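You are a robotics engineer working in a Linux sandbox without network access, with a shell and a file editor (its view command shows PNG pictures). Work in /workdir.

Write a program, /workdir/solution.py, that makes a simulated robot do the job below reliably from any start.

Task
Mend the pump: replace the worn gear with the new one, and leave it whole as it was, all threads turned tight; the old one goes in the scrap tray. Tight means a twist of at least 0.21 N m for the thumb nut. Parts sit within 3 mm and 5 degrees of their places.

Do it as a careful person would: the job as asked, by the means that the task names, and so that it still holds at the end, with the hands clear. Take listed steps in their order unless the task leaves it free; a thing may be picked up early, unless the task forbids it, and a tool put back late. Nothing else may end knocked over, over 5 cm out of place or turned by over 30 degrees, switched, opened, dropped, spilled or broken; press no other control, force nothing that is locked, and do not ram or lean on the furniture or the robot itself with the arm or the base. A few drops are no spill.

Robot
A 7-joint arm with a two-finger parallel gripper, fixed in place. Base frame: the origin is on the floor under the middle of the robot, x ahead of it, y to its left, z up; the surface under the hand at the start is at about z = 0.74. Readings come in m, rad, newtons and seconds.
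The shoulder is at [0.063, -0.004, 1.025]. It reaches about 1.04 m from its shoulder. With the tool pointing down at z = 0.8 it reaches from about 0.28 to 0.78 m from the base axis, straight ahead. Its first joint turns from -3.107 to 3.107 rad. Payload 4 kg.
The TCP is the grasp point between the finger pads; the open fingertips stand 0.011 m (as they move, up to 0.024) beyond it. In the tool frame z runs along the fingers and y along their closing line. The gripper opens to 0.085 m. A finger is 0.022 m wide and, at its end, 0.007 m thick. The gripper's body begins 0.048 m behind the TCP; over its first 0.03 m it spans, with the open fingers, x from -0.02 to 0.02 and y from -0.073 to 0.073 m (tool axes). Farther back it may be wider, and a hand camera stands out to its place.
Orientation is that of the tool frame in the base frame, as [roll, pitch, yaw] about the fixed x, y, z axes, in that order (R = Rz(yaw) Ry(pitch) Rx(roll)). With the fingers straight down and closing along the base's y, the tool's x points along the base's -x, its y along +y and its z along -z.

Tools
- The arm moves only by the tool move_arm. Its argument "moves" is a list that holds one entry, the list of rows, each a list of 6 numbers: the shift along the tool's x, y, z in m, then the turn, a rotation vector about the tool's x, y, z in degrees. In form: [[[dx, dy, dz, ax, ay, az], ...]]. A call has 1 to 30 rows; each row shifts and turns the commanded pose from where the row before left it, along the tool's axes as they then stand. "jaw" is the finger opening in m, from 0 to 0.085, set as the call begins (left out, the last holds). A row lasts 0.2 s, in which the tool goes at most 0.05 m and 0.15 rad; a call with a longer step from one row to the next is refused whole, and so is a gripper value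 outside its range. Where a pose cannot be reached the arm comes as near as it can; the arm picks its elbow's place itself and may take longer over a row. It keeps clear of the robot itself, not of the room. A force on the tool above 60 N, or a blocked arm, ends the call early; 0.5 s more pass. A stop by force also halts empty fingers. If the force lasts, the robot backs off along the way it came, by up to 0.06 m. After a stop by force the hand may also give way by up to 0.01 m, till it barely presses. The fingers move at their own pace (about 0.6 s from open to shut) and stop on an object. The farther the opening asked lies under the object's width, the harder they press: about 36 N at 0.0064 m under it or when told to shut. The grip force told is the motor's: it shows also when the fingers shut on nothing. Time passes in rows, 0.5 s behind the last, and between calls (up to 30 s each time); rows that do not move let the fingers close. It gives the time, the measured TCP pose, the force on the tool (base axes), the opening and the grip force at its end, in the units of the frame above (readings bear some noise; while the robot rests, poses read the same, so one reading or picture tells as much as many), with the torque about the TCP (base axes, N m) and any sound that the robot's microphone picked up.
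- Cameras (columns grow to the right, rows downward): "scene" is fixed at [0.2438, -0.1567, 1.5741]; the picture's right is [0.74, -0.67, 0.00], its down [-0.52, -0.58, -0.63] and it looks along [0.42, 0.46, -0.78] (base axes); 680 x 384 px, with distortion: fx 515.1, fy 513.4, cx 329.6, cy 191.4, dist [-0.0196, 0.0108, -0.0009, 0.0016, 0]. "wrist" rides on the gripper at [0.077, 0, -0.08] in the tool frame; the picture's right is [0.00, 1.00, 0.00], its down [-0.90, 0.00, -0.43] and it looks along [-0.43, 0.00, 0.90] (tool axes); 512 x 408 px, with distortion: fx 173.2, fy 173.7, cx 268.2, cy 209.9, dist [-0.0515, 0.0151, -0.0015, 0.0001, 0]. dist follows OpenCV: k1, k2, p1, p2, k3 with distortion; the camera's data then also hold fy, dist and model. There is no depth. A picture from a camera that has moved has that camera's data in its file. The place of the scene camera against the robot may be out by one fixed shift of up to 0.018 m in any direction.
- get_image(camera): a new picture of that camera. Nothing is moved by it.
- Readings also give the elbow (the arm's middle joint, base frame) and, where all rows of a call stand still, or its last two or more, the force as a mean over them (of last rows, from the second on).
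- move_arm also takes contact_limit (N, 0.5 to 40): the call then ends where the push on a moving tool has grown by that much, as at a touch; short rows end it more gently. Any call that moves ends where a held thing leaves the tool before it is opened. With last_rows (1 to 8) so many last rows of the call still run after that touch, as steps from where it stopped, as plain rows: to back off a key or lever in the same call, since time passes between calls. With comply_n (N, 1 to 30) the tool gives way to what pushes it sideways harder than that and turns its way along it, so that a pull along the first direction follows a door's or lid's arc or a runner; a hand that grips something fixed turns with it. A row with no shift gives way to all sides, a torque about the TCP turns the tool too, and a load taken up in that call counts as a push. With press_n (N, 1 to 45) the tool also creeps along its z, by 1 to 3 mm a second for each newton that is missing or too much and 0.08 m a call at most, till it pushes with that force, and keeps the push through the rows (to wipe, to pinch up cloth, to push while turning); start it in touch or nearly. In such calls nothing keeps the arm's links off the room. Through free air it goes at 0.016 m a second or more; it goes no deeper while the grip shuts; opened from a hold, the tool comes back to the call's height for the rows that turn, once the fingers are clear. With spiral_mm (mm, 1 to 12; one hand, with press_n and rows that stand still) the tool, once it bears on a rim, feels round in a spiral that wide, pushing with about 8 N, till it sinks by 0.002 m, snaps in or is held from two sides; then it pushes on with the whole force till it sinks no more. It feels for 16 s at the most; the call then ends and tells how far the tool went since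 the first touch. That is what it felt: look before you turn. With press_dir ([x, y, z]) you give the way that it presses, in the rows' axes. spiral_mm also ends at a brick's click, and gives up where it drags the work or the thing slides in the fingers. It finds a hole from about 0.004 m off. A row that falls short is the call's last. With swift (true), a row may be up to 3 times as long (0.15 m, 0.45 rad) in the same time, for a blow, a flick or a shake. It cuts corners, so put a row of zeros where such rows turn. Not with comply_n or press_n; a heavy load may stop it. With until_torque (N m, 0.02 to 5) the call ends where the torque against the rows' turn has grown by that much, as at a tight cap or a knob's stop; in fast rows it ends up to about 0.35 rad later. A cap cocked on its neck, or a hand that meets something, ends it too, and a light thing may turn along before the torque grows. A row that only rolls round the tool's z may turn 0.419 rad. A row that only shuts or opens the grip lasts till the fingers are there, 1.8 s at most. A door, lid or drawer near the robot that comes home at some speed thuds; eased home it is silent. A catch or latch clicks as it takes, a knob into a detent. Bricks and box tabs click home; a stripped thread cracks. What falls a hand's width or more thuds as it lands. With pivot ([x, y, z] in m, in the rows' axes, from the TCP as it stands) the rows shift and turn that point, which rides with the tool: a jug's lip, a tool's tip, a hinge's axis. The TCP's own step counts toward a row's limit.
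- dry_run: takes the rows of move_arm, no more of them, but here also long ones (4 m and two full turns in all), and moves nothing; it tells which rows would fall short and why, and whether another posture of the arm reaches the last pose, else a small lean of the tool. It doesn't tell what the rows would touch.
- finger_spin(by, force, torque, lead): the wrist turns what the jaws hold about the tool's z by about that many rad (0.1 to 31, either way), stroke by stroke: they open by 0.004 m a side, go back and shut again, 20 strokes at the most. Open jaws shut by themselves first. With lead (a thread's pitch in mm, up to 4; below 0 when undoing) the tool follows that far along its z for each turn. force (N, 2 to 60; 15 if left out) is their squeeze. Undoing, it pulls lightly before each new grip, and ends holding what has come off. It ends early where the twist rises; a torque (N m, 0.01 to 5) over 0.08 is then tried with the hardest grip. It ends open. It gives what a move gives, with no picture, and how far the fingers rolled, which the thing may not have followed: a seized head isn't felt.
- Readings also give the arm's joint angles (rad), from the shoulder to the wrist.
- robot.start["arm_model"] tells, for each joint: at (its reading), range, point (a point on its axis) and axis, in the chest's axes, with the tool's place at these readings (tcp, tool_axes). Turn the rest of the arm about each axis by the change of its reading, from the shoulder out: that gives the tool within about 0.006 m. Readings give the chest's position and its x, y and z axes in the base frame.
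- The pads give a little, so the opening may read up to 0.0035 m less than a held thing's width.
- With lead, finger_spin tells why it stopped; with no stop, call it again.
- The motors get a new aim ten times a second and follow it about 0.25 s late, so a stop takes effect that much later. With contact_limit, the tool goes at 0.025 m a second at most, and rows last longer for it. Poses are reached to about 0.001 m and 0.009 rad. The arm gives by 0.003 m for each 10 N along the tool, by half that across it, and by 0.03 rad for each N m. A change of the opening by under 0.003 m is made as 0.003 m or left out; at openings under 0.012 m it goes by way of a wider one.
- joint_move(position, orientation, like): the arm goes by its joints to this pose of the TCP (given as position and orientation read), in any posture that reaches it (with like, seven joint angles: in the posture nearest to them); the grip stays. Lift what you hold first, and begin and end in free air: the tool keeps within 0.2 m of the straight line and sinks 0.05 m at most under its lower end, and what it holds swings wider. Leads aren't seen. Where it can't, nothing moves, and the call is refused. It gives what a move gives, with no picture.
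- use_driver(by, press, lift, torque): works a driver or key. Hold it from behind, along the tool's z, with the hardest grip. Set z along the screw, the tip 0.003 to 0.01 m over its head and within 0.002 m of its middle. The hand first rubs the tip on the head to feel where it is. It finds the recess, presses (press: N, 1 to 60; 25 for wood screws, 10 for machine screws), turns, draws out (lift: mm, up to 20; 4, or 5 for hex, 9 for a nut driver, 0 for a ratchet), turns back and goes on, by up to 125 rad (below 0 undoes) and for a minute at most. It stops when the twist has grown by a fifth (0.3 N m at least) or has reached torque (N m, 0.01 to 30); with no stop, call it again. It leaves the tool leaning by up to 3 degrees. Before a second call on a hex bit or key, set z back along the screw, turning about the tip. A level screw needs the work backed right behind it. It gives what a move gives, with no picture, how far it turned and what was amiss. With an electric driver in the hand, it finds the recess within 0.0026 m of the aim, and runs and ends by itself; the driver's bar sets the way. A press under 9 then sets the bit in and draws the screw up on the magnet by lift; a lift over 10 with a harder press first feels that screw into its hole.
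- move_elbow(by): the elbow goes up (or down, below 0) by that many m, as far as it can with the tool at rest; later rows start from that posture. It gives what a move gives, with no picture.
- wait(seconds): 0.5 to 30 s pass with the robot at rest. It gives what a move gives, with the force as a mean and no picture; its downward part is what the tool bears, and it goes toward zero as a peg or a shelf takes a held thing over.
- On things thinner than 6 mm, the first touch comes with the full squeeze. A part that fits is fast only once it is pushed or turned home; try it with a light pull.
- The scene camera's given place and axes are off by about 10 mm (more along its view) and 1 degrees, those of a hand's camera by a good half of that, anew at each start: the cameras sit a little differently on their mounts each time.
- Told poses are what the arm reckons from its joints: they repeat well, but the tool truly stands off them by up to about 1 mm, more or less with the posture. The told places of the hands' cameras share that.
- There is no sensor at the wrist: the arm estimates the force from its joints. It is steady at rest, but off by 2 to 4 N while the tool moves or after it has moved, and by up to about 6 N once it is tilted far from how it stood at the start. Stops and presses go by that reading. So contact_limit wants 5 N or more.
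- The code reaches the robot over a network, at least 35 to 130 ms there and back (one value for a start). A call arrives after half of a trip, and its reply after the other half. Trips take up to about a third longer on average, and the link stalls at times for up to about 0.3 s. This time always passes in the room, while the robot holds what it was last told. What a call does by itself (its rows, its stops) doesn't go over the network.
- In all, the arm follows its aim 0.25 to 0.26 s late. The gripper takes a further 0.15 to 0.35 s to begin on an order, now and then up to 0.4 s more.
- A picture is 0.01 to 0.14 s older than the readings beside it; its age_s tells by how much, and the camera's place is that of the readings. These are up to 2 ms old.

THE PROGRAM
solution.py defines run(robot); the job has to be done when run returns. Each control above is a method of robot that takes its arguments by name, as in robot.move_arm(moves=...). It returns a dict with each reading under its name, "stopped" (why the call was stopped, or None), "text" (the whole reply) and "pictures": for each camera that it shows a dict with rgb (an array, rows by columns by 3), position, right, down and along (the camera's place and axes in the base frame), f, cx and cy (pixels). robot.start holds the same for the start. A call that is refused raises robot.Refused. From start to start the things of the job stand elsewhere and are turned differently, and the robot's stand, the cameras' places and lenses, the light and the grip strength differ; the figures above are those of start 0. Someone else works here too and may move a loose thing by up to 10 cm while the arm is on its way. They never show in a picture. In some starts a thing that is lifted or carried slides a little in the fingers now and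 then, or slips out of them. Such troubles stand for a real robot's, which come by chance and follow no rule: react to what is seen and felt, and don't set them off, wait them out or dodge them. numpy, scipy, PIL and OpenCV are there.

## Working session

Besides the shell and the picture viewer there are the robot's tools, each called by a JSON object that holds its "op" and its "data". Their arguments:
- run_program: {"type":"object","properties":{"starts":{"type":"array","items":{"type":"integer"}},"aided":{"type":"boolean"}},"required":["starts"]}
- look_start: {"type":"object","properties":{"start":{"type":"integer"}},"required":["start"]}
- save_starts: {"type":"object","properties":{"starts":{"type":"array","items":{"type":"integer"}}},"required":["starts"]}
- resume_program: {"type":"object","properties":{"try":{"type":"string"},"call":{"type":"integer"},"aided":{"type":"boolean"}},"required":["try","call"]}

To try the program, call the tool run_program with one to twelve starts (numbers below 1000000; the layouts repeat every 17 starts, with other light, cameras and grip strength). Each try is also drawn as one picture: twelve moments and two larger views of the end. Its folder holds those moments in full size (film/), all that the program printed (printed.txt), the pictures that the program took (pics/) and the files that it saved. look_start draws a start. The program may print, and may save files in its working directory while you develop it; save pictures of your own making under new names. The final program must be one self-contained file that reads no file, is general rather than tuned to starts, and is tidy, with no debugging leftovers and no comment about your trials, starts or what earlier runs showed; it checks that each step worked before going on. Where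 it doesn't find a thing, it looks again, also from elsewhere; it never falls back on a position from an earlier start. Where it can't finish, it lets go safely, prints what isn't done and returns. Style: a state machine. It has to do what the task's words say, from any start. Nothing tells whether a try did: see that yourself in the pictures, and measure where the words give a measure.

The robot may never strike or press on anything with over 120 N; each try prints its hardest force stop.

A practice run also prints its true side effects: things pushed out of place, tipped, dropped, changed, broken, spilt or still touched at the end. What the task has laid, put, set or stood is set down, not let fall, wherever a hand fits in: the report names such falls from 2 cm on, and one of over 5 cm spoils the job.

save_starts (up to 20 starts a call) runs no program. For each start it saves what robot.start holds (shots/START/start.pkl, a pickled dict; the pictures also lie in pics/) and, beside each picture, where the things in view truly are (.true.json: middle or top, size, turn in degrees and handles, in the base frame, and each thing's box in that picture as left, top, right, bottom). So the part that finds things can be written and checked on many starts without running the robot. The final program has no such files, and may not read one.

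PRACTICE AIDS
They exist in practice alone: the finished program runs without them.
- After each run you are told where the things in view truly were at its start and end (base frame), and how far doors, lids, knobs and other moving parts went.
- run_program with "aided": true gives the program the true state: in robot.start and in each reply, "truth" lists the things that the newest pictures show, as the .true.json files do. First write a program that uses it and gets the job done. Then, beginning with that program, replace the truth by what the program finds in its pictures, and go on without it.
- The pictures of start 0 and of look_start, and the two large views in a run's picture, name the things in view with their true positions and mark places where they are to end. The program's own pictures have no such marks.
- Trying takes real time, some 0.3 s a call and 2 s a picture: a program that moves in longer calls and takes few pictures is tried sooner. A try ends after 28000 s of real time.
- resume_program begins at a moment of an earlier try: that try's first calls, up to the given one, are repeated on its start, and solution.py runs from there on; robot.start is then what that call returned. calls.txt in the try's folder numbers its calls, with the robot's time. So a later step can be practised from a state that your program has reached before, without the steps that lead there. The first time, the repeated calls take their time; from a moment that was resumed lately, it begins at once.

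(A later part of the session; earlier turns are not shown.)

```bash
cd /workdir/dev; ls; wc -l g_*.py harness.py build.py; cat build.py harness.py; cat g_geometry.py g_vision.py
```

```text
build.py
data.py
g_arm.py
g_bench.py
g_geometry.py
g_job.py
g_parts.py
g_skills.py
g_vision.py
hand_overlay.py
harness.py
lib0.py
m_drop.py
m_gear.py
m_slip.py
motion0.py
mount12.npy
mount13.npy
mount14.npy
mount15.npy
mount3.npy
mount4.npy
mount6.npy
mount9.npy
rep.py
rings.py
sub.py
survey.py
t1.py
t10.py
t11.py
t12.py
t13.py
t14.py
t15.py
t16.py
t17.py
t18.py
t2.py
t3.py
t4.py
t5.py
t6.py
t7.py
t8.py
t9.py
vis0.py
  168 g_arm.py
  128 g_bench.py
   75 g_geometry.py
  350 g_job.py
  187 g_parts.py
  244 g_skills.py
  139 g_vision.py
   68 harness.py
   12 build.py
 1371 total
import sys,re
out=[]
for f in ('geometry','vision','parts','arm','bench','skills','job'):
    s=open(f'/workdir/dev/g_{f}.py').read()
    s=re.sub(r'^from g_\w+ import \*\n','',s)
    out.append(s.strip('\n'))
s='\n\n\n'.join(out)+'\n'
if 'final' not in sys.argv:
    s+=open('/workdir/dev/harness.py').read()
    for f in sys.argv[1:]: s+='\n'+open(f).read()
open('/workdir/solution.py','w').write(s)
compile(s,'solution.py','exec'); print(len(s.split('\n')),'lines')


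# ================= development harness
import time, pickle, traceback
np.set_printoptions(suppress=True, precision=4, linewidth=200)
_LOG = open('log.txt', 'w')
def log(*a):
    print(*a, file=_LOG); _LOG.flush()
def _f(F):
    return f"{F[:3,3]} tilt {np.degrees(np.arccos(np.clip(F[2,2],-1,1))):.1f} yaw {np.degrees(yaw_of(F)):.1f}"
class Proxy:
    def __init__(s, r): s.r = r; s.start = r.start; s.Refused = r.Refused; s.n = 0; s.truth = None; s.t0 = time.time(); s.pics = []
    def __getattr__(s, name):
        def f(**k):
            r = getattr(s.r, name)(**k); s.n += 1
            if name == 'get_image':
                s.truth = r.get('truth'); s.pics.append((s.n, r['pictures'][k['camera']], s.truth))
                pickle.dump((s.pics[-1], JOB.mount.copy(), JOB.bench.table, JOB.bench.pump, JOB.arm.measured()), open(f'pic{s.n:03d}.pkl', 'wb'))
                log(f"  [{s.n}] image", *[f"\n        T {t['name']} {t['centre']} y{t['yaw']} t{t['tilt']}" for t in (s.truth or []) if 'centre' in t and t['name'] not in ('leaflet','pump gasket') and s.changed(t)])
            else:
                o = {a: b for a, b in k.items() if a not in ('moves','position','orientation','like')}
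                log(f"  [{s.n}] {name[:4]}{len(k['moves'][0]) if 'moves' in k else ''} {o or ''} t={r['clock']} p={np.array(r['position'])} o={r['orientation']} q7={r['joint angles'][6]:.2f} q3={r['joint angles'][2]:.1f} F={r['force']} Mz={r['torque'][2]} w={r['grip_width']} {(r['stopped'] or '')[:90]}",
                    *[l for l in r['text'].split('\n') if l.startswith(('the tool went','fingers rolled','out of reach','sound','heard')) or 'thud' in l or 'crack' in l or 'click' in l])
            return r
        return f
    seen = set()
    def changed(s, t):
        k = (t['name'], *t['centre'], t['yaw'], t['tilt']); new = k not in s.seen; s.seen.add(k); return new
def _wrap(cls, name, after=None):
    g = getattr(cls, name)
    def f(self, *a, **k):
        if name not in ('identify', 'teeth'): log(f"> {name}", *[x.kind.name for x in a if isinstance(x, Part)], f"(real {time.time()-JOB.robot.t0:.0f})")
        try: r = g(self, *a, **k)
        except Setback as e:
            if not getattr(e, 'told', 0): log('!! SETBACK', e); e.told = 1
            raise
        if after: log('<', name, after(self, r, *a))
        return r
    setattr(cls, name, f)
for _s in State:
    if hasattr(Repair, _s.name.lower()): _wrap(Repair, _s.name.lower())
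_wrap(Repair, 'calibrate', lambda s, r, *a: f"mount {s.mount*1000} table {s.bench.table:.4f} pump {_f(s.bench.pump)}")
_wrap(Worker, 'touch', lambda s, r, *a: f"{r*1000:.1f} mm")
_wrap(Worker, 'check_hold', lambda s, r: _f(s.arm.load.hold))
_wrap(Worker, 'lift', lambda s, r, *a: f"{_f(s.arm.load.hold)} {s.arm.load.grip}")
_wrap(Worker, 'insert', lambda s, r, *a: f"{r*1000:.1f} mm")
_wrap(Worker, 'identify', lambda s, r, p, *a: f"{r} {p.middle} t{np.degrees(np.arccos(np.clip(p.place[2,2],-1,1))):.0f} askew {p.askew}")
_wrap(Repair, 'teeth', lambda s, r, *a: f"{a[2]} mean {r.mean():.2f} amp {abs(r @ np.exp(10j*turns(120)))/60:.2f} phase {np.degrees(np.angle(r @ np.exp(10j*turns(120))))/10:.1f}")
_wrap(Worker, 'park'); _wrap(Worker, 'pick'); _wrap(Repair, 'get_clear'); _wrap(Repair, 'unscrew'); _wrap(Repair, 'start_thread'); _wrap(Repair, 'run_down')
_search = search
def search(views, kind, *a, **k):
    r = _search(views, kind, *a, **k)
    log('  search', kind.name, len(views), ' | '.join(f"{s:.2f} {kind.middle(F)} t{np.degrees(np.arccos(np.clip(F[2,2],-1,1))):.0f} y{np.degrees(yaw_of(F)):.1f}" for s, F in r[:3]))
    return r
_fit = fit
def fit(views, bodies, place_of, start, spread, reaches):
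    x = _fit(views, bodies, place_of, start, spread, reaches)
    if len(start) == 4: log('  inhand', x * 1000, round(likeness(views, bodies, place_of(start)), 2), round(likeness(views, bodies, place_of(x)), 2))
    return x
def run(robot):
    global JOB
    JOB = Repair(Proxy(robot))
    try:
        MODE(JOB)
    except Exception:
        log(traceback.format_exc()); print(traceback.format_exc()[-600:])
    log('end real', time.time() - JOB.robot.t0)
def MODE(job): job.run()
"""Mend the gear pump: open it, swap the worn gear for the new one, close it and tighten the nuts."""
import itertools
from collections import Counter, namedtuple
from enum import Enum, auto

import cv2
import numpy as np
from scipy import ndimage
from scipy.spatial import ConvexHull, cKDTree
from scipy.spatial.transform import Rotation

# ---------------------------------------------------------------- geometry

UP = np.array([0.0, 0.0, 1.0])


def wrap(angle, period=2 * np.pi):
    return (angle + period / 2) % period - period / 2


def direction(angle):
    return np.array([np.cos(angle), np.sin(angle), 0.0])


def frame(position=(0, 0, 0), yaw=0.0, tilt=0.0, spin=0.0):
    """4 x 4 placement: its z leans by tilt toward the direction yaw, and it is turned by spin about that z."""
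    matrix = np.eye(4)
    matrix[:3, :3] = Rotation.from_euler("ZYZ", [yaw, tilt, spin]).as_matrix()
    matrix[:3, 3] = position
    return matrix


def turned(vector, pivot):
    """4 x 4 turn by a rotation vector about a point."""
    matrix = np.eye(4)
    matrix[:3, :3] = cv2.Rodrigues(np.array(vector, float))[0]
    matrix[:3, 3] = pivot - matrix[:3, :3] @ pivot
    return matrix


def apply(matrix, points):
    return np.asarray(points) @ matrix[:3, :3].T + matrix[:3, 3]


def turns(count, period=2 * np.pi):
    return np.arange(count) * period / count


def yaw_of(matrix):
    return np.arctan2(matrix[1, 0], matrix[0, 0])


def prism(outline, low, high):
    return np.array([[x, y, z] for z in (low, high) for x, y in outline])


def circle(radius, count=20):
    return [radius * direction(a)[:2] for a in turns(count)]


def rectangle(length, width, corner=0.0):
    return [np.array([sx * (length / 2 - corner), sy * (width / 2 - corner)]) + corner * direction(a)[:2]
            for k, (sx, sy) in enumerate([(1, 1), (-1, 1), (-1, -1), (1, -1)])
            for a in np.linspace(k, k + 1, 5 if corner else 1) * np.pi / 2]


def filled(pieces, cell=0.004):
    """Points that fill a body of convex pieces."""
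    points = list(pieces)
    for piece in pieces:
        axes = [np.linspace(a, b, int((b - a) / cell) + 2) for a, b in zip(piece.min(0), piece.max(0))]
        grid = np.stack(np.meshgrid(*axes), -1).reshape(-1, 3)
        faces = ConvexHull(piece).equations
        points.append(grid[(grid @ faces[:, :3].T + faces[:, 3]).max(1) < 1e-6])
    return np.concatenate(points)
from g_geometry import *
# ---------------------------------------------------------------- pictures


def ramp(value, zero, one):
    return np.clip((value - zero) / (one - zero), 0, 1)


def sample(image, pixels):
    """Values of a picture at pixels (rows x columns x 2); NaN outside it."""
    if not pixels.size:
        return np.zeros(pixels.shape[:2])
    pixels = pixels.astype(np.float32)
    return cv2.remap(image, pixels[..., 0], pixels[..., 1], cv2.INTER_LINEAR, borderValue=np.nan)


class View:
    """One picture: its camera, and for each colour a map (0 to 1) of where it shows, judged against the green mat."""

    def __init__(self, picture, mount=None):
        self.origin = np.array(picture["position"], float)
        self.axes = np.array([picture["right"], picture["down"], picture["along"]], float)
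        self.focal = np.array([picture["f"], picture.get("fy", picture["f"])])
        self.centre = np.array([picture["cx"], picture["cy"]])
        self.dist = picture.get("dist", np.zeros(5))
        self.mount = np.zeros(6) if mount is None else mount
        rgb = cv2.GaussianBlur(picture["rgb"].astype(np.float32), (0, 0), 0.7)
        if mount is not None:  # below the fingertips the hand camera sees mostly the hand
            rgb = rgb[:int(self.centre[1] + 0.19 * self.focal[1])]
        log = np.log(rgb + 8)
        red, blue = log[..., 0] - log[..., 1], log[..., 2] - log[..., 1]
        mat = (red + blue < -0.14) & (abs(red - blue) < 0.35)
        mat |= mat.sum() < 100
        red, blue = red - np.median(red[mat]), blue - np.median(blue[mat])
        light = (rgb.mean(-1) + 1) / np.median(rgb[mat].mean(-1) + 1)
        grey = ramp(red + blue, 0.03, 0.21) * ramp(abs(red - blue), 0.55, 0.25)
        green = rgb[..., 1] - (rgb[..., 0] + rgb[..., 2]) / 2
        nearby = [cv2.GaussianBlur(layer * (np.hypot(red, blue) < 0.07), (0, 0), 12) + 1e-6 for layer in (green, light / light)]
        self.maps = {
            "nut": ramp(green * nearby[1] / nearby[0], 0.9, 0.1) * ramp(abs(red - blue), 0.55, 0.25) * ramp(light, 1.3, 0.7),
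            "thing": ramp(np.hypot(red, blue), 0.04, 0.14),
            "grey": grey,
            "pale": grey * ramp(light, 0.35, 0.5),
            "dark": grey * ramp(light, 0.95, 0.65),
            "blue": ramp(blue - red, 0.15, 0.6),
            "yellow": ramp(-blue, 0.05, 0.4),
            "brown": ramp(red, 0.22, 0.4) * ramp(red, 0.85, 0.65) * ramp(blue, -0.6, -0.4),
            "light": light,
        }

    def project(self, points):
        local = ((points - self.origin) @ self.axes.T - self.mount[:3]) @ cv2.Rodrigues(self.mount[3:])[0]
        x, y = np.moveaxis(np.clip(local[..., :2] / np.maximum(local[..., 2:], 1e-3), -2.5, 2.5), -1, 0)
        k1, k2, p1, p2, k3 = self.dist
        r2 = x * x + y * y
        radial = 1 + r2 * (k1 + r2 * (k2 + r2 * k3))
        u = x * radial + 2 * p1 * x * y + p2 * (r2 + 2 * x * x)
        v = y * radial + 2 * p2 * x * y + p1 * (r2 + 2 * y * y)
        return np.stack([u, v], -1) * self.focal + self.centre

    def outline(self, pieces, place):
        """Points (in its own frame) along the outline of a body of convex pieces, with their outward normals."""
        points, ahead, hulls = [], [], []
        for piece in pieces:
            pixels = self.project(apply(place, piece))
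            ring = cv2.convexHull(pixels.astype(np.float32), returnPoints=False).ravel()
            after = np.roll(ring, -1)
            sides = pixels[after] - pixels[ring]
            ends = np.r_[0, np.cumsum(np.linalg.norm(sides, axis=1) + 1e-9)]
            at = np.interp(np.arange(0.5, ends[-1], max(1.5, ends[-1] / 150)), ends, np.arange(len(ends)))
            side = at.astype(int)
            edge = piece[after[side]] - piece[ring[side]]
            points.append(piece[ring[side]] + (at - side)[:, None] * edge)
            ahead.append(points[-1] + 0.01 * edge)
            hulls.append((pixels[ring], sides[:, ::-1] * [1, -1]))
        owner = np.repeat(np.arange(len(pieces)), [len(p) for p in points])
        points = np.concatenate(points)
        pixels = self.project(apply(place, points))
        normals = (self.project(apply(place, np.concatenate(ahead))) - pixels)[:, ::-1] * [1, -1]
        normals /= np.linalg.norm(normals, axis=1, keepdims=True) + 1e-12
        free = np.ones(len(points), bool)
        for index, (corners, outward) in enumerate(hulls):
            beyond = (pixels + 0.7 * normals) @ outward.T - (corners * outward).sum(1)
            free &= (beyond.max(1) > 0) | (owner == index)
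        return points[free], normals[free]

    def edges(self, pieces, colour, place, reach):
        """For each outline point in view: the nearest strong edge of the colour within reach (pixels) of it."""
        points, normals = self.outline(pieces, place)
        pixels = self.project(apply(place, points))
        steps = np.arange(-reach - 1.5, reach + 1.6, 0.5)
        values = sample(self.maps[colour], pixels[:, None] + steps[:, None] * normals[:, None])
        seen = ~np.isnan(values).any(1)
        drop = values[seen, :-6] - values[seen, 6:]
        slope = values[seen, 2:-4] - values[seen, 4:-2]
        best = (drop + slope - 0.2 * abs(steps[3:-3]) / reach).argmax(1)
        near = np.maximum(slope, 0) ** 2 * (abs(np.arange(slope.shape[1]) - best[:, None]) <= 2) + 1e-9
        offset = near @ steps[3:-3] / near.sum(1)
        strength = np.maximum(drop[np.arange(len(best)), best], 0)
        return points[seen], normals[seen], pixels[seen] + offset[:, None] * normals[seen], strength

    def contrast(self, pieces, colour, place):
        """For each outline point: how much more of the colour lies inside than outside; NaN where out of view."""
        points, normals = self.outline(pieces, place)
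        pixels = self.project(apply(place, points))
        inside, outside = sample(self.maps[colour], np.array([pixels - 1.3 * normals, pixels + 1.3 * normals]))
        return inside - outside


def fit(views, bodies, place_of, start, spread, reaches):
    """Adjust the figures of place_of till the bodies (pieces, colour) lie on their edges in the views."""
    count = len(start)
    start, spread = np.r_[start, np.zeros(len(bodies))], np.r_[spread, np.full(len(bodies), 0.1)]
    figures = start.copy()  # the last ones tell how far each colour bleeds over its edge, in pixels
    for reach in reaches:
        place = place_of(figures[:count])
        edges = [(view, count + k, *view.edges(*body, place, reach)) for view in views for k, body in enumerate(bodies)]

        def misfit(values):
            place = place_of(values[:count])
            return np.concatenate([((view.project(apply(place, points)) - goals) * normals).sum(1) + values[bleed]
                                   for view, bleed, points, normals, goals, _ in edges])

        miss = misfit(figures)
        slopes = np.transpose([misfit(figures + step) - miss for step in np.diag(spread) * 0.01]) / 0.01
        strength = np.concatenate([edge[-1] for edge in edges]) ** 2
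        step = np.zeros(len(figures))
        for _ in range(4):
            weighted = slopes.T * strength / (1 + ((miss + slopes @ step) / (0.25 * reach)) ** 2)
            step = -np.linalg.solve(weighted @ slopes + np.eye(len(step)), weighted @ miss + (figures - start) / spread)
        figures += step * spread
    return figures[:count]


def likeness(views, bodies, place):
    """From 0 to 1: how clearly the outline of the bodies shows at that place."""
    contrast = np.concatenate([view.contrast(*body, place) for view in views for body in bodies])
    seen = contrast[~np.isnan(contrast)]
    return (seen + np.clip(seen / 0.35, -1, 1)).sum() / 2 / max(len(seen), 0.6 * len(contrast) / len(views), 1)
```

```bash
cd /workdir/dev; cat g_parts.py g_arm.py
```

```text
from g_vision import *
# ---------------------------------------------------------------- the parts

STUD, BORE = 0.054, 0.0165  # from the pump's middle, along it
GEAR_SEAT, GEAR_FACE, COVER_SEAT, NUT_SEAT, STUD_TOP = 0.014, 0.042, 0.046, 0.068, 0.082  # over the table
TRAY_FLOOR = 0.004
TOOTH = 2 * np.pi / 10
LEAD = 0.00125 / (2 * np.pi)  # of the studs' thread, in m per rad
PAD = 0.022  # width of a finger
BITE = 0.007  # how far from their tips the fingers cross a part's axis
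CELL = 0.002
CLEAR = 0.7  # likeness that leaves no doubt

# A way to hold a part: its width there and the opening on the way in. The fingertips stay over low when they come from
# the part's top, and under high when they come from its foot; with neither, the fingers close on its two ends.
Grip = namedtuple("Grip", "width opening low high cost", defaults=[None, None, 0])


class Kind:
    """A kind of part, with the middle of its foot as origin.

    Each of its bodies is (convex pieces, colour); rests are the (yaw, tilt, spin) in which it can lie."""

    def __init__(self, name, bodies, rests, grips=()):
        self.name, self.bodies, self.rests, self.grips = name, bodies, rests, grips
        self.pieces, self.colour = bodies[0]
        every = [piece for pieces, _ in bodies for piece in pieces]
        self.corners, self.solid = np.concatenate(every), filled(every)
        self.height = self.corners[:, 2].max()

    def resting(self, figures, floor):
        """Placement on a floor, from x and y of its middle, yaw, tilt and spin."""
        place = frame((0, 0, 0), *figures[2:5])
        place[:2, 3] = figures[:2] - place[:2, 2] * self.height / 2
        place[2, 3] = floor - self.lowest(place)
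        return place

    def middle(self, place):
        return apply(place, self.height / 2 * UP)

    def lowest(self, place):
        return apply(place, self.corners)[:, 2].min()

    def grasps(self, place):
        """Cost, frame of the bite and grip for each grasp; the less it slants, the sooner the part stands upright."""
        ways = itertools.product(turns(2), np.radians([0, -25, 25, -45, 45, -135, 135, 180]))
        if self is not COVER:
            place = frame(place[:3, 3], np.arctan2(place[1, 2], place[0, 2]), np.arccos(np.clip(place[2, 2], -1, 1)))
            ways = itertools.product(turns(24), np.radians(np.arange(-170, 181, 10)))
        for (turn, slant), grip in itertools.product(ways, self.grips):
            corner = PAD / 2 * abs(np.sin(slant)) + BITE * abs(np.cos(slant))
            cost = grip.cost + 3 * sum(abs(slant) > limit for limit in (0, 0.9, 2.5))
            if grip.low and abs(slant) < 1.6:
                yield cost, place @ frame((grip.low + corner) * UP, turn, np.pi + slant), grip
            elif grip.high:
                yield cost, place @ frame((grip.high - corner) * UP, turn, np.pi + slant), grip
            elif not grip.low and abs(np.cos(slant)) < 0.01:
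                yield cost, place @ frame(self.height / 2 * UP, turn, slant, np.pi / 2), grip

    def stencil(self, rest):
        """Filter that answers 1 to the part's footprint in a clear surrounding."""
        half = int(np.abs(self.corners).max() / CELL) + 16
        inside = np.zeros((2 * half + 1,) * 2, np.uint8)
        for piece in self.pieces:
            cells = apply(self.resting(np.r_[0, 0, rest], 0), piece)[:, 1::-1] / CELL + half
            cv2.fillConvexPoly(inside, cv2.convexHull(cells.round().astype(np.int32)), 1)
        around = ndimage.binary_dilation(inside, iterations=5) & (inside == 0)
        return inside / inside.sum() - around / around.sum()


TOOTH_OUTLINE = [(r, side * w) for r, w in [(0.012, 0.0034), (0.016, 0.0027), (0.019, 0.0008)] for side in (-1, 1)]
WHEEL = [prism(circle(0.013), 0.008, 0.028)]
WHEEL += [apply(frame(yaw=a), prism(TOOTH_OUTLINE, 0.008, 0.028)) for a in turns(10)]
SHAFT = [prism(circle(0.005, 10), 0, 0.008), prism(circle(0.006, 12), 0.028, 0.05)]
GEAR_RESTS = [(0, 0, a) for a in turns(3, TOOTH)] + [(a, t, TOOTH / 2) for t in (0.53, 1.57, 2.08) for a in turns(12)]
GEAR_GRIPS = [Grip(0.012, 0.03, 0.0345), Grip(0.012, 0.02, 0.0345, cost=1),  # by the shaft
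              Grip(0.036, 0.056, 0.007, 0.032, 7), Grip(0.036, 0.046, 0.007, 0.032, 8),  # by the teeth
              Grip(0.05, 0.062, cost=12)]
NEW_GEAR = Kind("new gear", [(WHEEL + SHAFT, "pale")], GEAR_RESTS, GEAR_GRIPS)
WORN_GEAR = Kind("worn gear", [(WHEEL, "brown"), (SHAFT, "grey")], GEAR_RESTS, GEAR_GRIPS)

NUT_GRIP = Grip(0.0275, 0.044, 0.0035, 0.0165)
NUT = Kind("thumb nut", [([prism(circle(0.009, 12), 0, 0.006), prism(circle(0.0135), 0.006, 0.019)], "nut")],
           [(0, 0, 0), (0, np.pi, 0)] + [(a, np.pi / 2, 0) for a in turns(12)],
           [NUT_GRIP, NUT_GRIP._replace(opening=0.035, cost=1), Grip(0.019, 0.029, cost=5)])

CASE = rectangle(0.136, 0.056, 0.014)
COVER = Kind("cover", [([prism(CASE, 0, 0.022)], "blue")], [(0, 0, a) for a in turns(18, np.pi)],
             [Grip(0.056, 0.078, 0.006, 0.017), Grip(0.056, 0.066, 0.006, 0.017, 1)])

TRAY_RIM = rectangle(0.129, 0.089, 0.012)
TRAY = Kind("scrap tray", [([prism(TRAY_RIM, 0, 0.025)], "yellow")], [(0, 0, a) for a in turns(12, np.pi)])
TRAY.solid = filled([prism([a, b, 0.99 * a], 0, 0.025) for a, b in zip(TRAY_RIM, np.roll(TRAY_RIM, 1, 0))], 0.003)

PLATE = [prism(rectangle(0.2, 0.09), 0, 0.01)]
PUMP = filled([*PLATE, prism(CASE, 0, COVER_SEAT), prism(rectangle(0.012, 0.104), 0.022, 0.036),  # with its ports
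               *(prism(rectangle(0.012, 0.02), 0.042, 0.06) + [s * 0.08, 0, 0] for s in (-1, 1)),  # the gasket's tabs
               *(prism(circle(0.004), 0, STUD_TOP) + [s * STUD, 0, 0] for s in (-1, 1))])
PUMP = PUMP[(np.hypot(abs(PUMP[:, 0]) - BORE, PUMP[:, 1]) > 0.02) | (PUMP[:, 2] < GEAR_SEAT - 0.003)]


class Part:
    """One part: where it was last known to be, its seat in the pump, and how it sits in the hand while it is held."""

    def __init__(self, kind, place=None, seat=None):
        self.kind, self.place, self.seat = kind, seat if place is None else place, seat
        self.hold = self.grip = None
        self.askew = False  # found off the table or leaning, so that its placement is only rough

    @property
    def middle(self):
        return self.kind.middle(self.place)

    @property
    def seated(self):
        return self.place is self.seat

    def __str__(self):
        return "the " + self.kind.name


def settle(views, kind, figures, floor):
    """Likeness and placement of a part that rests on a floor about as the figures say."""
    tipped = np.sin(figures[3]) > 0.1
    spread = [0.01, 0.01, 0.4 if tipped else 1e-5, 0.03 if tipped else 1e-5, 0.3]
    figures = fit(views, kind.bodies, lambda x: kind.resting(x, floor), figures, spread, (5, 3, 2, 2))
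    place = kind.resting(figures, floor)
    return likeness(views, kind.bodies, place), place


def loosen(views, kind, place):
    """Likeness and placement of a part that lies about at a place, at whatever height and tilt."""
    def moved(x):
        return frame(x[:3]) @ place @ turned(x[3:], kind.height / 2 * UP)

    place = moved(fit(views, kind.bodies, moved, np.zeros(6), [0.01] * 3 + [0.2] * 3, (8, 6, 4, 3, 2, 2)))
    return likeness(views, kind.bodies, place), place


def from_above(views, colour, grid):
    """What each view shows of a colour at the points of a grid; NaN where it doesn't see them."""
    return np.array([sample(view.maps[colour], view.project(grid)) for view in views])


def search(views, kind, centre, radius, floors, allowed=lambda point: True):
    """The likeliest placements of a part within a radius, as (likeness, placement), the best first.

    On one floor the part rests; given several, it may lie at any height and tilt."""
    span = np.arange(-radius - 0.06, radius + 0.06, CELL)
    heights = np.add(floors, kind.height / 2)
    grid = np.stack(np.meshgrid(centre[0] + span, centre[1] + span, heights, indexing="ij"), -1)
    layers = np.stack([from_above(views, kind.colour, grid[:, :, k]) for k in range(len(floors))], -1)
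    shown = (np.nansum(layers, 0) / np.maximum(np.isfinite(layers).sum(0), 1)) ** min(len(floors), 2)
    answers = np.array([cv2.filter2D(shown, -1, kind.stencil(rest)).reshape(shown.shape) for rest in kind.rests])
    best = answers.max(0) * (np.linalg.norm(grid[..., :2] - centre[:2], axis=-1) < radius)
    peaks = map(tuple, np.argwhere((best == ndimage.maximum_filter(best, (11, 11, 5))) & (best > 0.18)))
    found = []
    for i, j, k in sorted((peak for peak in peaks if allowed(grid[peak])), key=lambda peak: -best[peak])[:6]:
        seeing = [view for view, layer in zip(views, layers) if np.isfinite(layer[i - 8:i + 9, j - 8:j + 9, k]).all()]
        seeing = sorted(seeing, key=lambda view: np.linalg.norm(view.origin - grid[i, j, k]))[:4] or views
        near = answers[:, i - 5:i + 6, j - 5:j + 6, k]
        trials = []
        for rest in np.argsort(-near.max((1, 2)))[:24]:
            if near[rest].max() > 0.7 * best[i, j, k]:
                di, dj = np.unravel_index(near[rest].argmax(), near[rest].shape)
                figures = np.r_[grid[i + di - 5, j + dj - 5, k, :2], kind.rests[rest]]
                if len(floors) == 1:
                    trials.append(settle(seeing, kind, figures, floors[0]))
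                else:
                    floor = heights[k] - kind.middle(kind.resting(figures, 0))[2]
                    trials.append(loosen(seeing, kind, kind.resting(figures, floor)))
        found += sorted(trials, key=lambda trial: -trial[0])[:3]
        if max(trial[0] for trial in trials) > CLEAR:
            break
    return sorted(found, key=lambda trial: -trial[0])


def oriented(views, place, before):
    """Of the cover's placements with one outline, the true one: only its underside has bores for the shafts."""
    turns_over = [turned(vector, COVER.height / 2 * UP) for vector in np.pi * np.eye(4, 3)]
    places = sorted((place @ turn for turn in turns_over), key=lambda p: -(p[:3, :3] * before[:3, :3] * [3, 0, 1]).sum())
    if abs(place[2, 2]) < 0.5:
        return places[0]
    upright, overturned = sorted(places[:2], key=lambda p: -p[2, 2])
    spots = [[[side * BORE, across, COVER.height] for side in (-1, 1)] for across in (0, -0.014, 0.014)]
    light = np.nanmedian(from_above(views, "light", apply(upright, spots)), (0, 2))
    return overturned if light[0] < 0.75 * light[1:].min() else upright
from g_parts import *
# ---------------------------------------------------------------- the arm
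# A pose is [x, y, z, heading, lean about x, lean about y]; the heading is the way the tool's x (the camera side) points.


class Setback(Exception):
    """A step did not work out."""


def tool_of(pose):
    tool = frame(pose[:3], pose[3] + np.pi, np.pi)
    tool[:3, :3] = Rotation.from_rotvec([pose[4], pose[5], 0]).as_matrix() @ tool[:3, :3]
    return tool


def pose_of(tool):
    side = np.cross(tool[:3, 2], UP)
    size = np.linalg.norm(side)
    lean = side / max(size, 1e-9) * np.arctan2(size, -tool[2, 2])
    x = Rotation.from_rotvec(-lean).apply(tool[:3, 0])
    return np.r_[tool[:3, 3], np.arctan2(x[1], x[0]), lean[:2]]


def shifted(pose, shift=0.0, roll=0.0):
    return pose + np.r_[shift * np.ones(3), roll, 0, 0]


def backed(pose, distance):
    return shifted(pose, -distance * tool_of(pose)[:3, 2])


def fingertip(opening):
    """How far the fingertips stand beyond the TCP."""
    return np.sqrt(0.0567 ** 2 - (opening / 2 - 0.0055) ** 2) - 0.032


def hand_spheres(opening):
    """The hand as rows of x, y, z and radius in the tool's frame."""
    tip, pad = fingertip(opening), opening / 2
    finger = [[x, pad + 0.0035, tip - back, 0.0038] for x in (-0.008, 0, 0.008) for back in (0.003, 0.01, 0.018)]
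    finger += [[0, pad + 0.008, tip - 0.034, 0.013], [0, pad + 0.014, tip - 0.055, 0.018],
               [0, 0.043 + 0.24 * pad, -0.062, 0.021], [0.065, 0.03, -0.157, 0.026]]
    body = [[0, 0, -0.085, 0.04], [0.084, 0, -0.094, 0.026], [-0.048, 0, -0.112, 0.027]]
    body += [[0, 0, -z, 0.052] for z in (0.125, 0.17, 0.215, 0.26, 0.31)]
    return np.array([*finger, *np.multiply(finger, [1, -1, 1, 1]), *body])


class Arm:
    """Moves to poses in the base frame and keeps track of the commanded one."""

    def __init__(self, robot):
        self.robot, self.reading = robot, robot.start
        model = robot.start["arm_model"]
        joints = np.array(model["point"])
        self.shoulder = np.array(robot.start["chest position"]) + [*joints[0, :2], joints[1, 2]]
        self.upper, self.fore, self.hand = np.linalg.norm(np.diff([*joints[1:6:2], model["tcp"]], axis=0), axis=1)
        self.span = self.upper + self.fore - 0.013
        self.aim = self.measured()
        self.load = None  # the part in the fingers

    def posture(self, pose):
        """With the elbow up: the wrist's distance from the shoulder, its bend and its roll."""
        x, _, z = tool_of(pose)[:3, :3].T
        out = pose[:3] - self.hand * z - self.shoulder
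        reach = np.linalg.norm(out)
        over = UP - out * out[2] / reach ** 2
        angle = np.arccos(np.clip((self.fore ** 2 + reach ** 2 - self.upper ** 2) / (2 * self.fore * reach), -1, 1))
        forearm = np.cos(angle) * out / reach - np.sin(angle) * over / np.linalg.norm(over)
        return reach, np.arccos(forearm @ z), np.arctan2(np.cross(x, forearm) @ z, forearm @ x)

    def unwound(self, pose):
        """The same pose with the heading at which the wrist's roll is within its range."""
        pose = np.array(pose, float)
        roll = self.posture(pose)[2]
        pose[3] = wrap(pose[3] - roll) + roll
        return pose

    def rolled(self, position, roll):
        """Pose that points straight down with the wrist at that roll."""
        out = position - self.shoulder
        return np.r_[position, np.arctan2(out[1], out[0]) + roll, 0, 0]

    def reaches(self, pose):
        reach, bend, roll = self.posture(pose)
        return 0.3 < reach <= self.span and 0.45 < bend < 1.92 and abs(roll) < 2.9

    def within_reach(self, pose):
        """The pose, leaning back as far as it takes to reach it."""
        pose = np.array(pose, float)
        back = np.cross(UP, self.shoulder - pose[:3])[:2]
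        for _ in range(60):
            if self.posture(pose)[0] > self.span:
                pose[4:] += 0.01 * back / np.linalg.norm(back)
        return pose

    def measured(self):
        tool = frame(self.reading["position"])
        tool[:3, :3] = Rotation.from_euler("xyz", self.reading["orientation"]).as_matrix()
        pose = self.unwound(pose_of(tool))
        pose[3] += 2 * np.pi * round((self.reading["joint angles"][6] - self.posture(pose)[2]) / (2 * np.pi))
        return pose

    @property
    def height(self):
        return self.reading["position"][2]

    def call(self, control, **arguments):
        """Run one of the robot's own routines; it leaves the commanded pose at the measured one."""
        self.reading = control(**arguments)
        self.aim = self.measured()
        return self.reading["stopped"] or ""

    def move(self, *poses, step=0.045, bound=False, **options):
        """Go through the poses; bound says that the hand holds on to something fixed. Tells what stopped it."""
        path = [self.aim]
        for pose in poses:
            change = pose - path[-1]
            turn = (abs(change[3]) + np.linalg.norm(change[4:])) / 0.14
            if not change[[0, 1, 4, 5]].any() and abs(change[2]) < 0.003:
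                turn = abs(change[3]) / 0.41
            count = int(np.ceil(max(np.linalg.norm(change[:3]) / step, turn, 1)))
            path += list(np.linspace(path[-1], pose, count + 1)[1:])
        rows = [np.linalg.inv(tool_of(a)) @ tool_of(b) for a, b in zip(path, path[1:])]
        rows = [np.r_[row[:3, 3], Rotation.from_matrix(row[:3, :3]).as_rotvec(degrees=True)].round(7).tolist()
                for row in rows]
        for first in range(0, len(rows), 30):
            self.reading = self.robot.move_arm(moves=[rows[first:first + 30]], **options)
            self.aim = path[min(first + 30, len(rows))]
            miss = self.measured() - self.aim
            astray = np.linalg.norm(miss[:3]) > 0.008 or np.linalg.norm(miss[3:]) > 0.06
            if astray or self.reading["stopped"] or "press_n" in options:
                self.aim = self.aim + miss
                break
            if not bound:
                self.aim = self.aim + 0.6 * miss
        if self.load and self.reading["grip_width"] < self.load.grip.width - 0.006:
            lost, self.load = self.load, None
            lost.place = tool_of(self.aim) @ lost.hold
            raise Setback(f"{lost} slipped out of the fingers")
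        return self.reading["stopped"] or ("fell short" if astray else "")

    def jaw(self, opening):
        self.move(self.aim, bound=True, jaw=opening)

    def close_on(self, grip):
        """Shut the fingers; tells whether they stop at the grip's width."""
        self.jaw(0)
        return -0.004 < self.reading["grip_width"] - grip.width < 0.003

    def steady(self, pose):
        """Take up what is left of the way to a nearby pose."""
        for _ in range(2):
            miss = self.measured() - pose
            if np.linalg.norm(miss[:3]) > 0.0007 or np.linalg.norm(miss[3:]) > 0.008:
                self.move(pose)

    def feel_to(self, pose, force=7):
        """Go gently to the pose or to a touch on the way; tells how far from the pose it ends."""
        self.move(pose, step=0.005, bound=True, contact_limit=force)
        return np.linalg.norm(self.reading["position"] - pose[:3])

    def elbow_up(self):
        """Leave a posture with the shoulder turned over, in which the first joint soon runs out."""
        if self.reading["joint angles"][1] < 0:
            pose = self.rolled(self.aim[:3] + 0.02 * UP, 1.5)
            self.call(self.robot.joint_move, position=pose[:3].tolist(),
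                      orientation=Rotation.from_matrix(tool_of(pose)[:3, :3]).as_euler("xyz").tolist(),
                      like=[float(pose[3] - 1.5), 0.3, 0, 1.45, 0, 1.4, 1.5])
```

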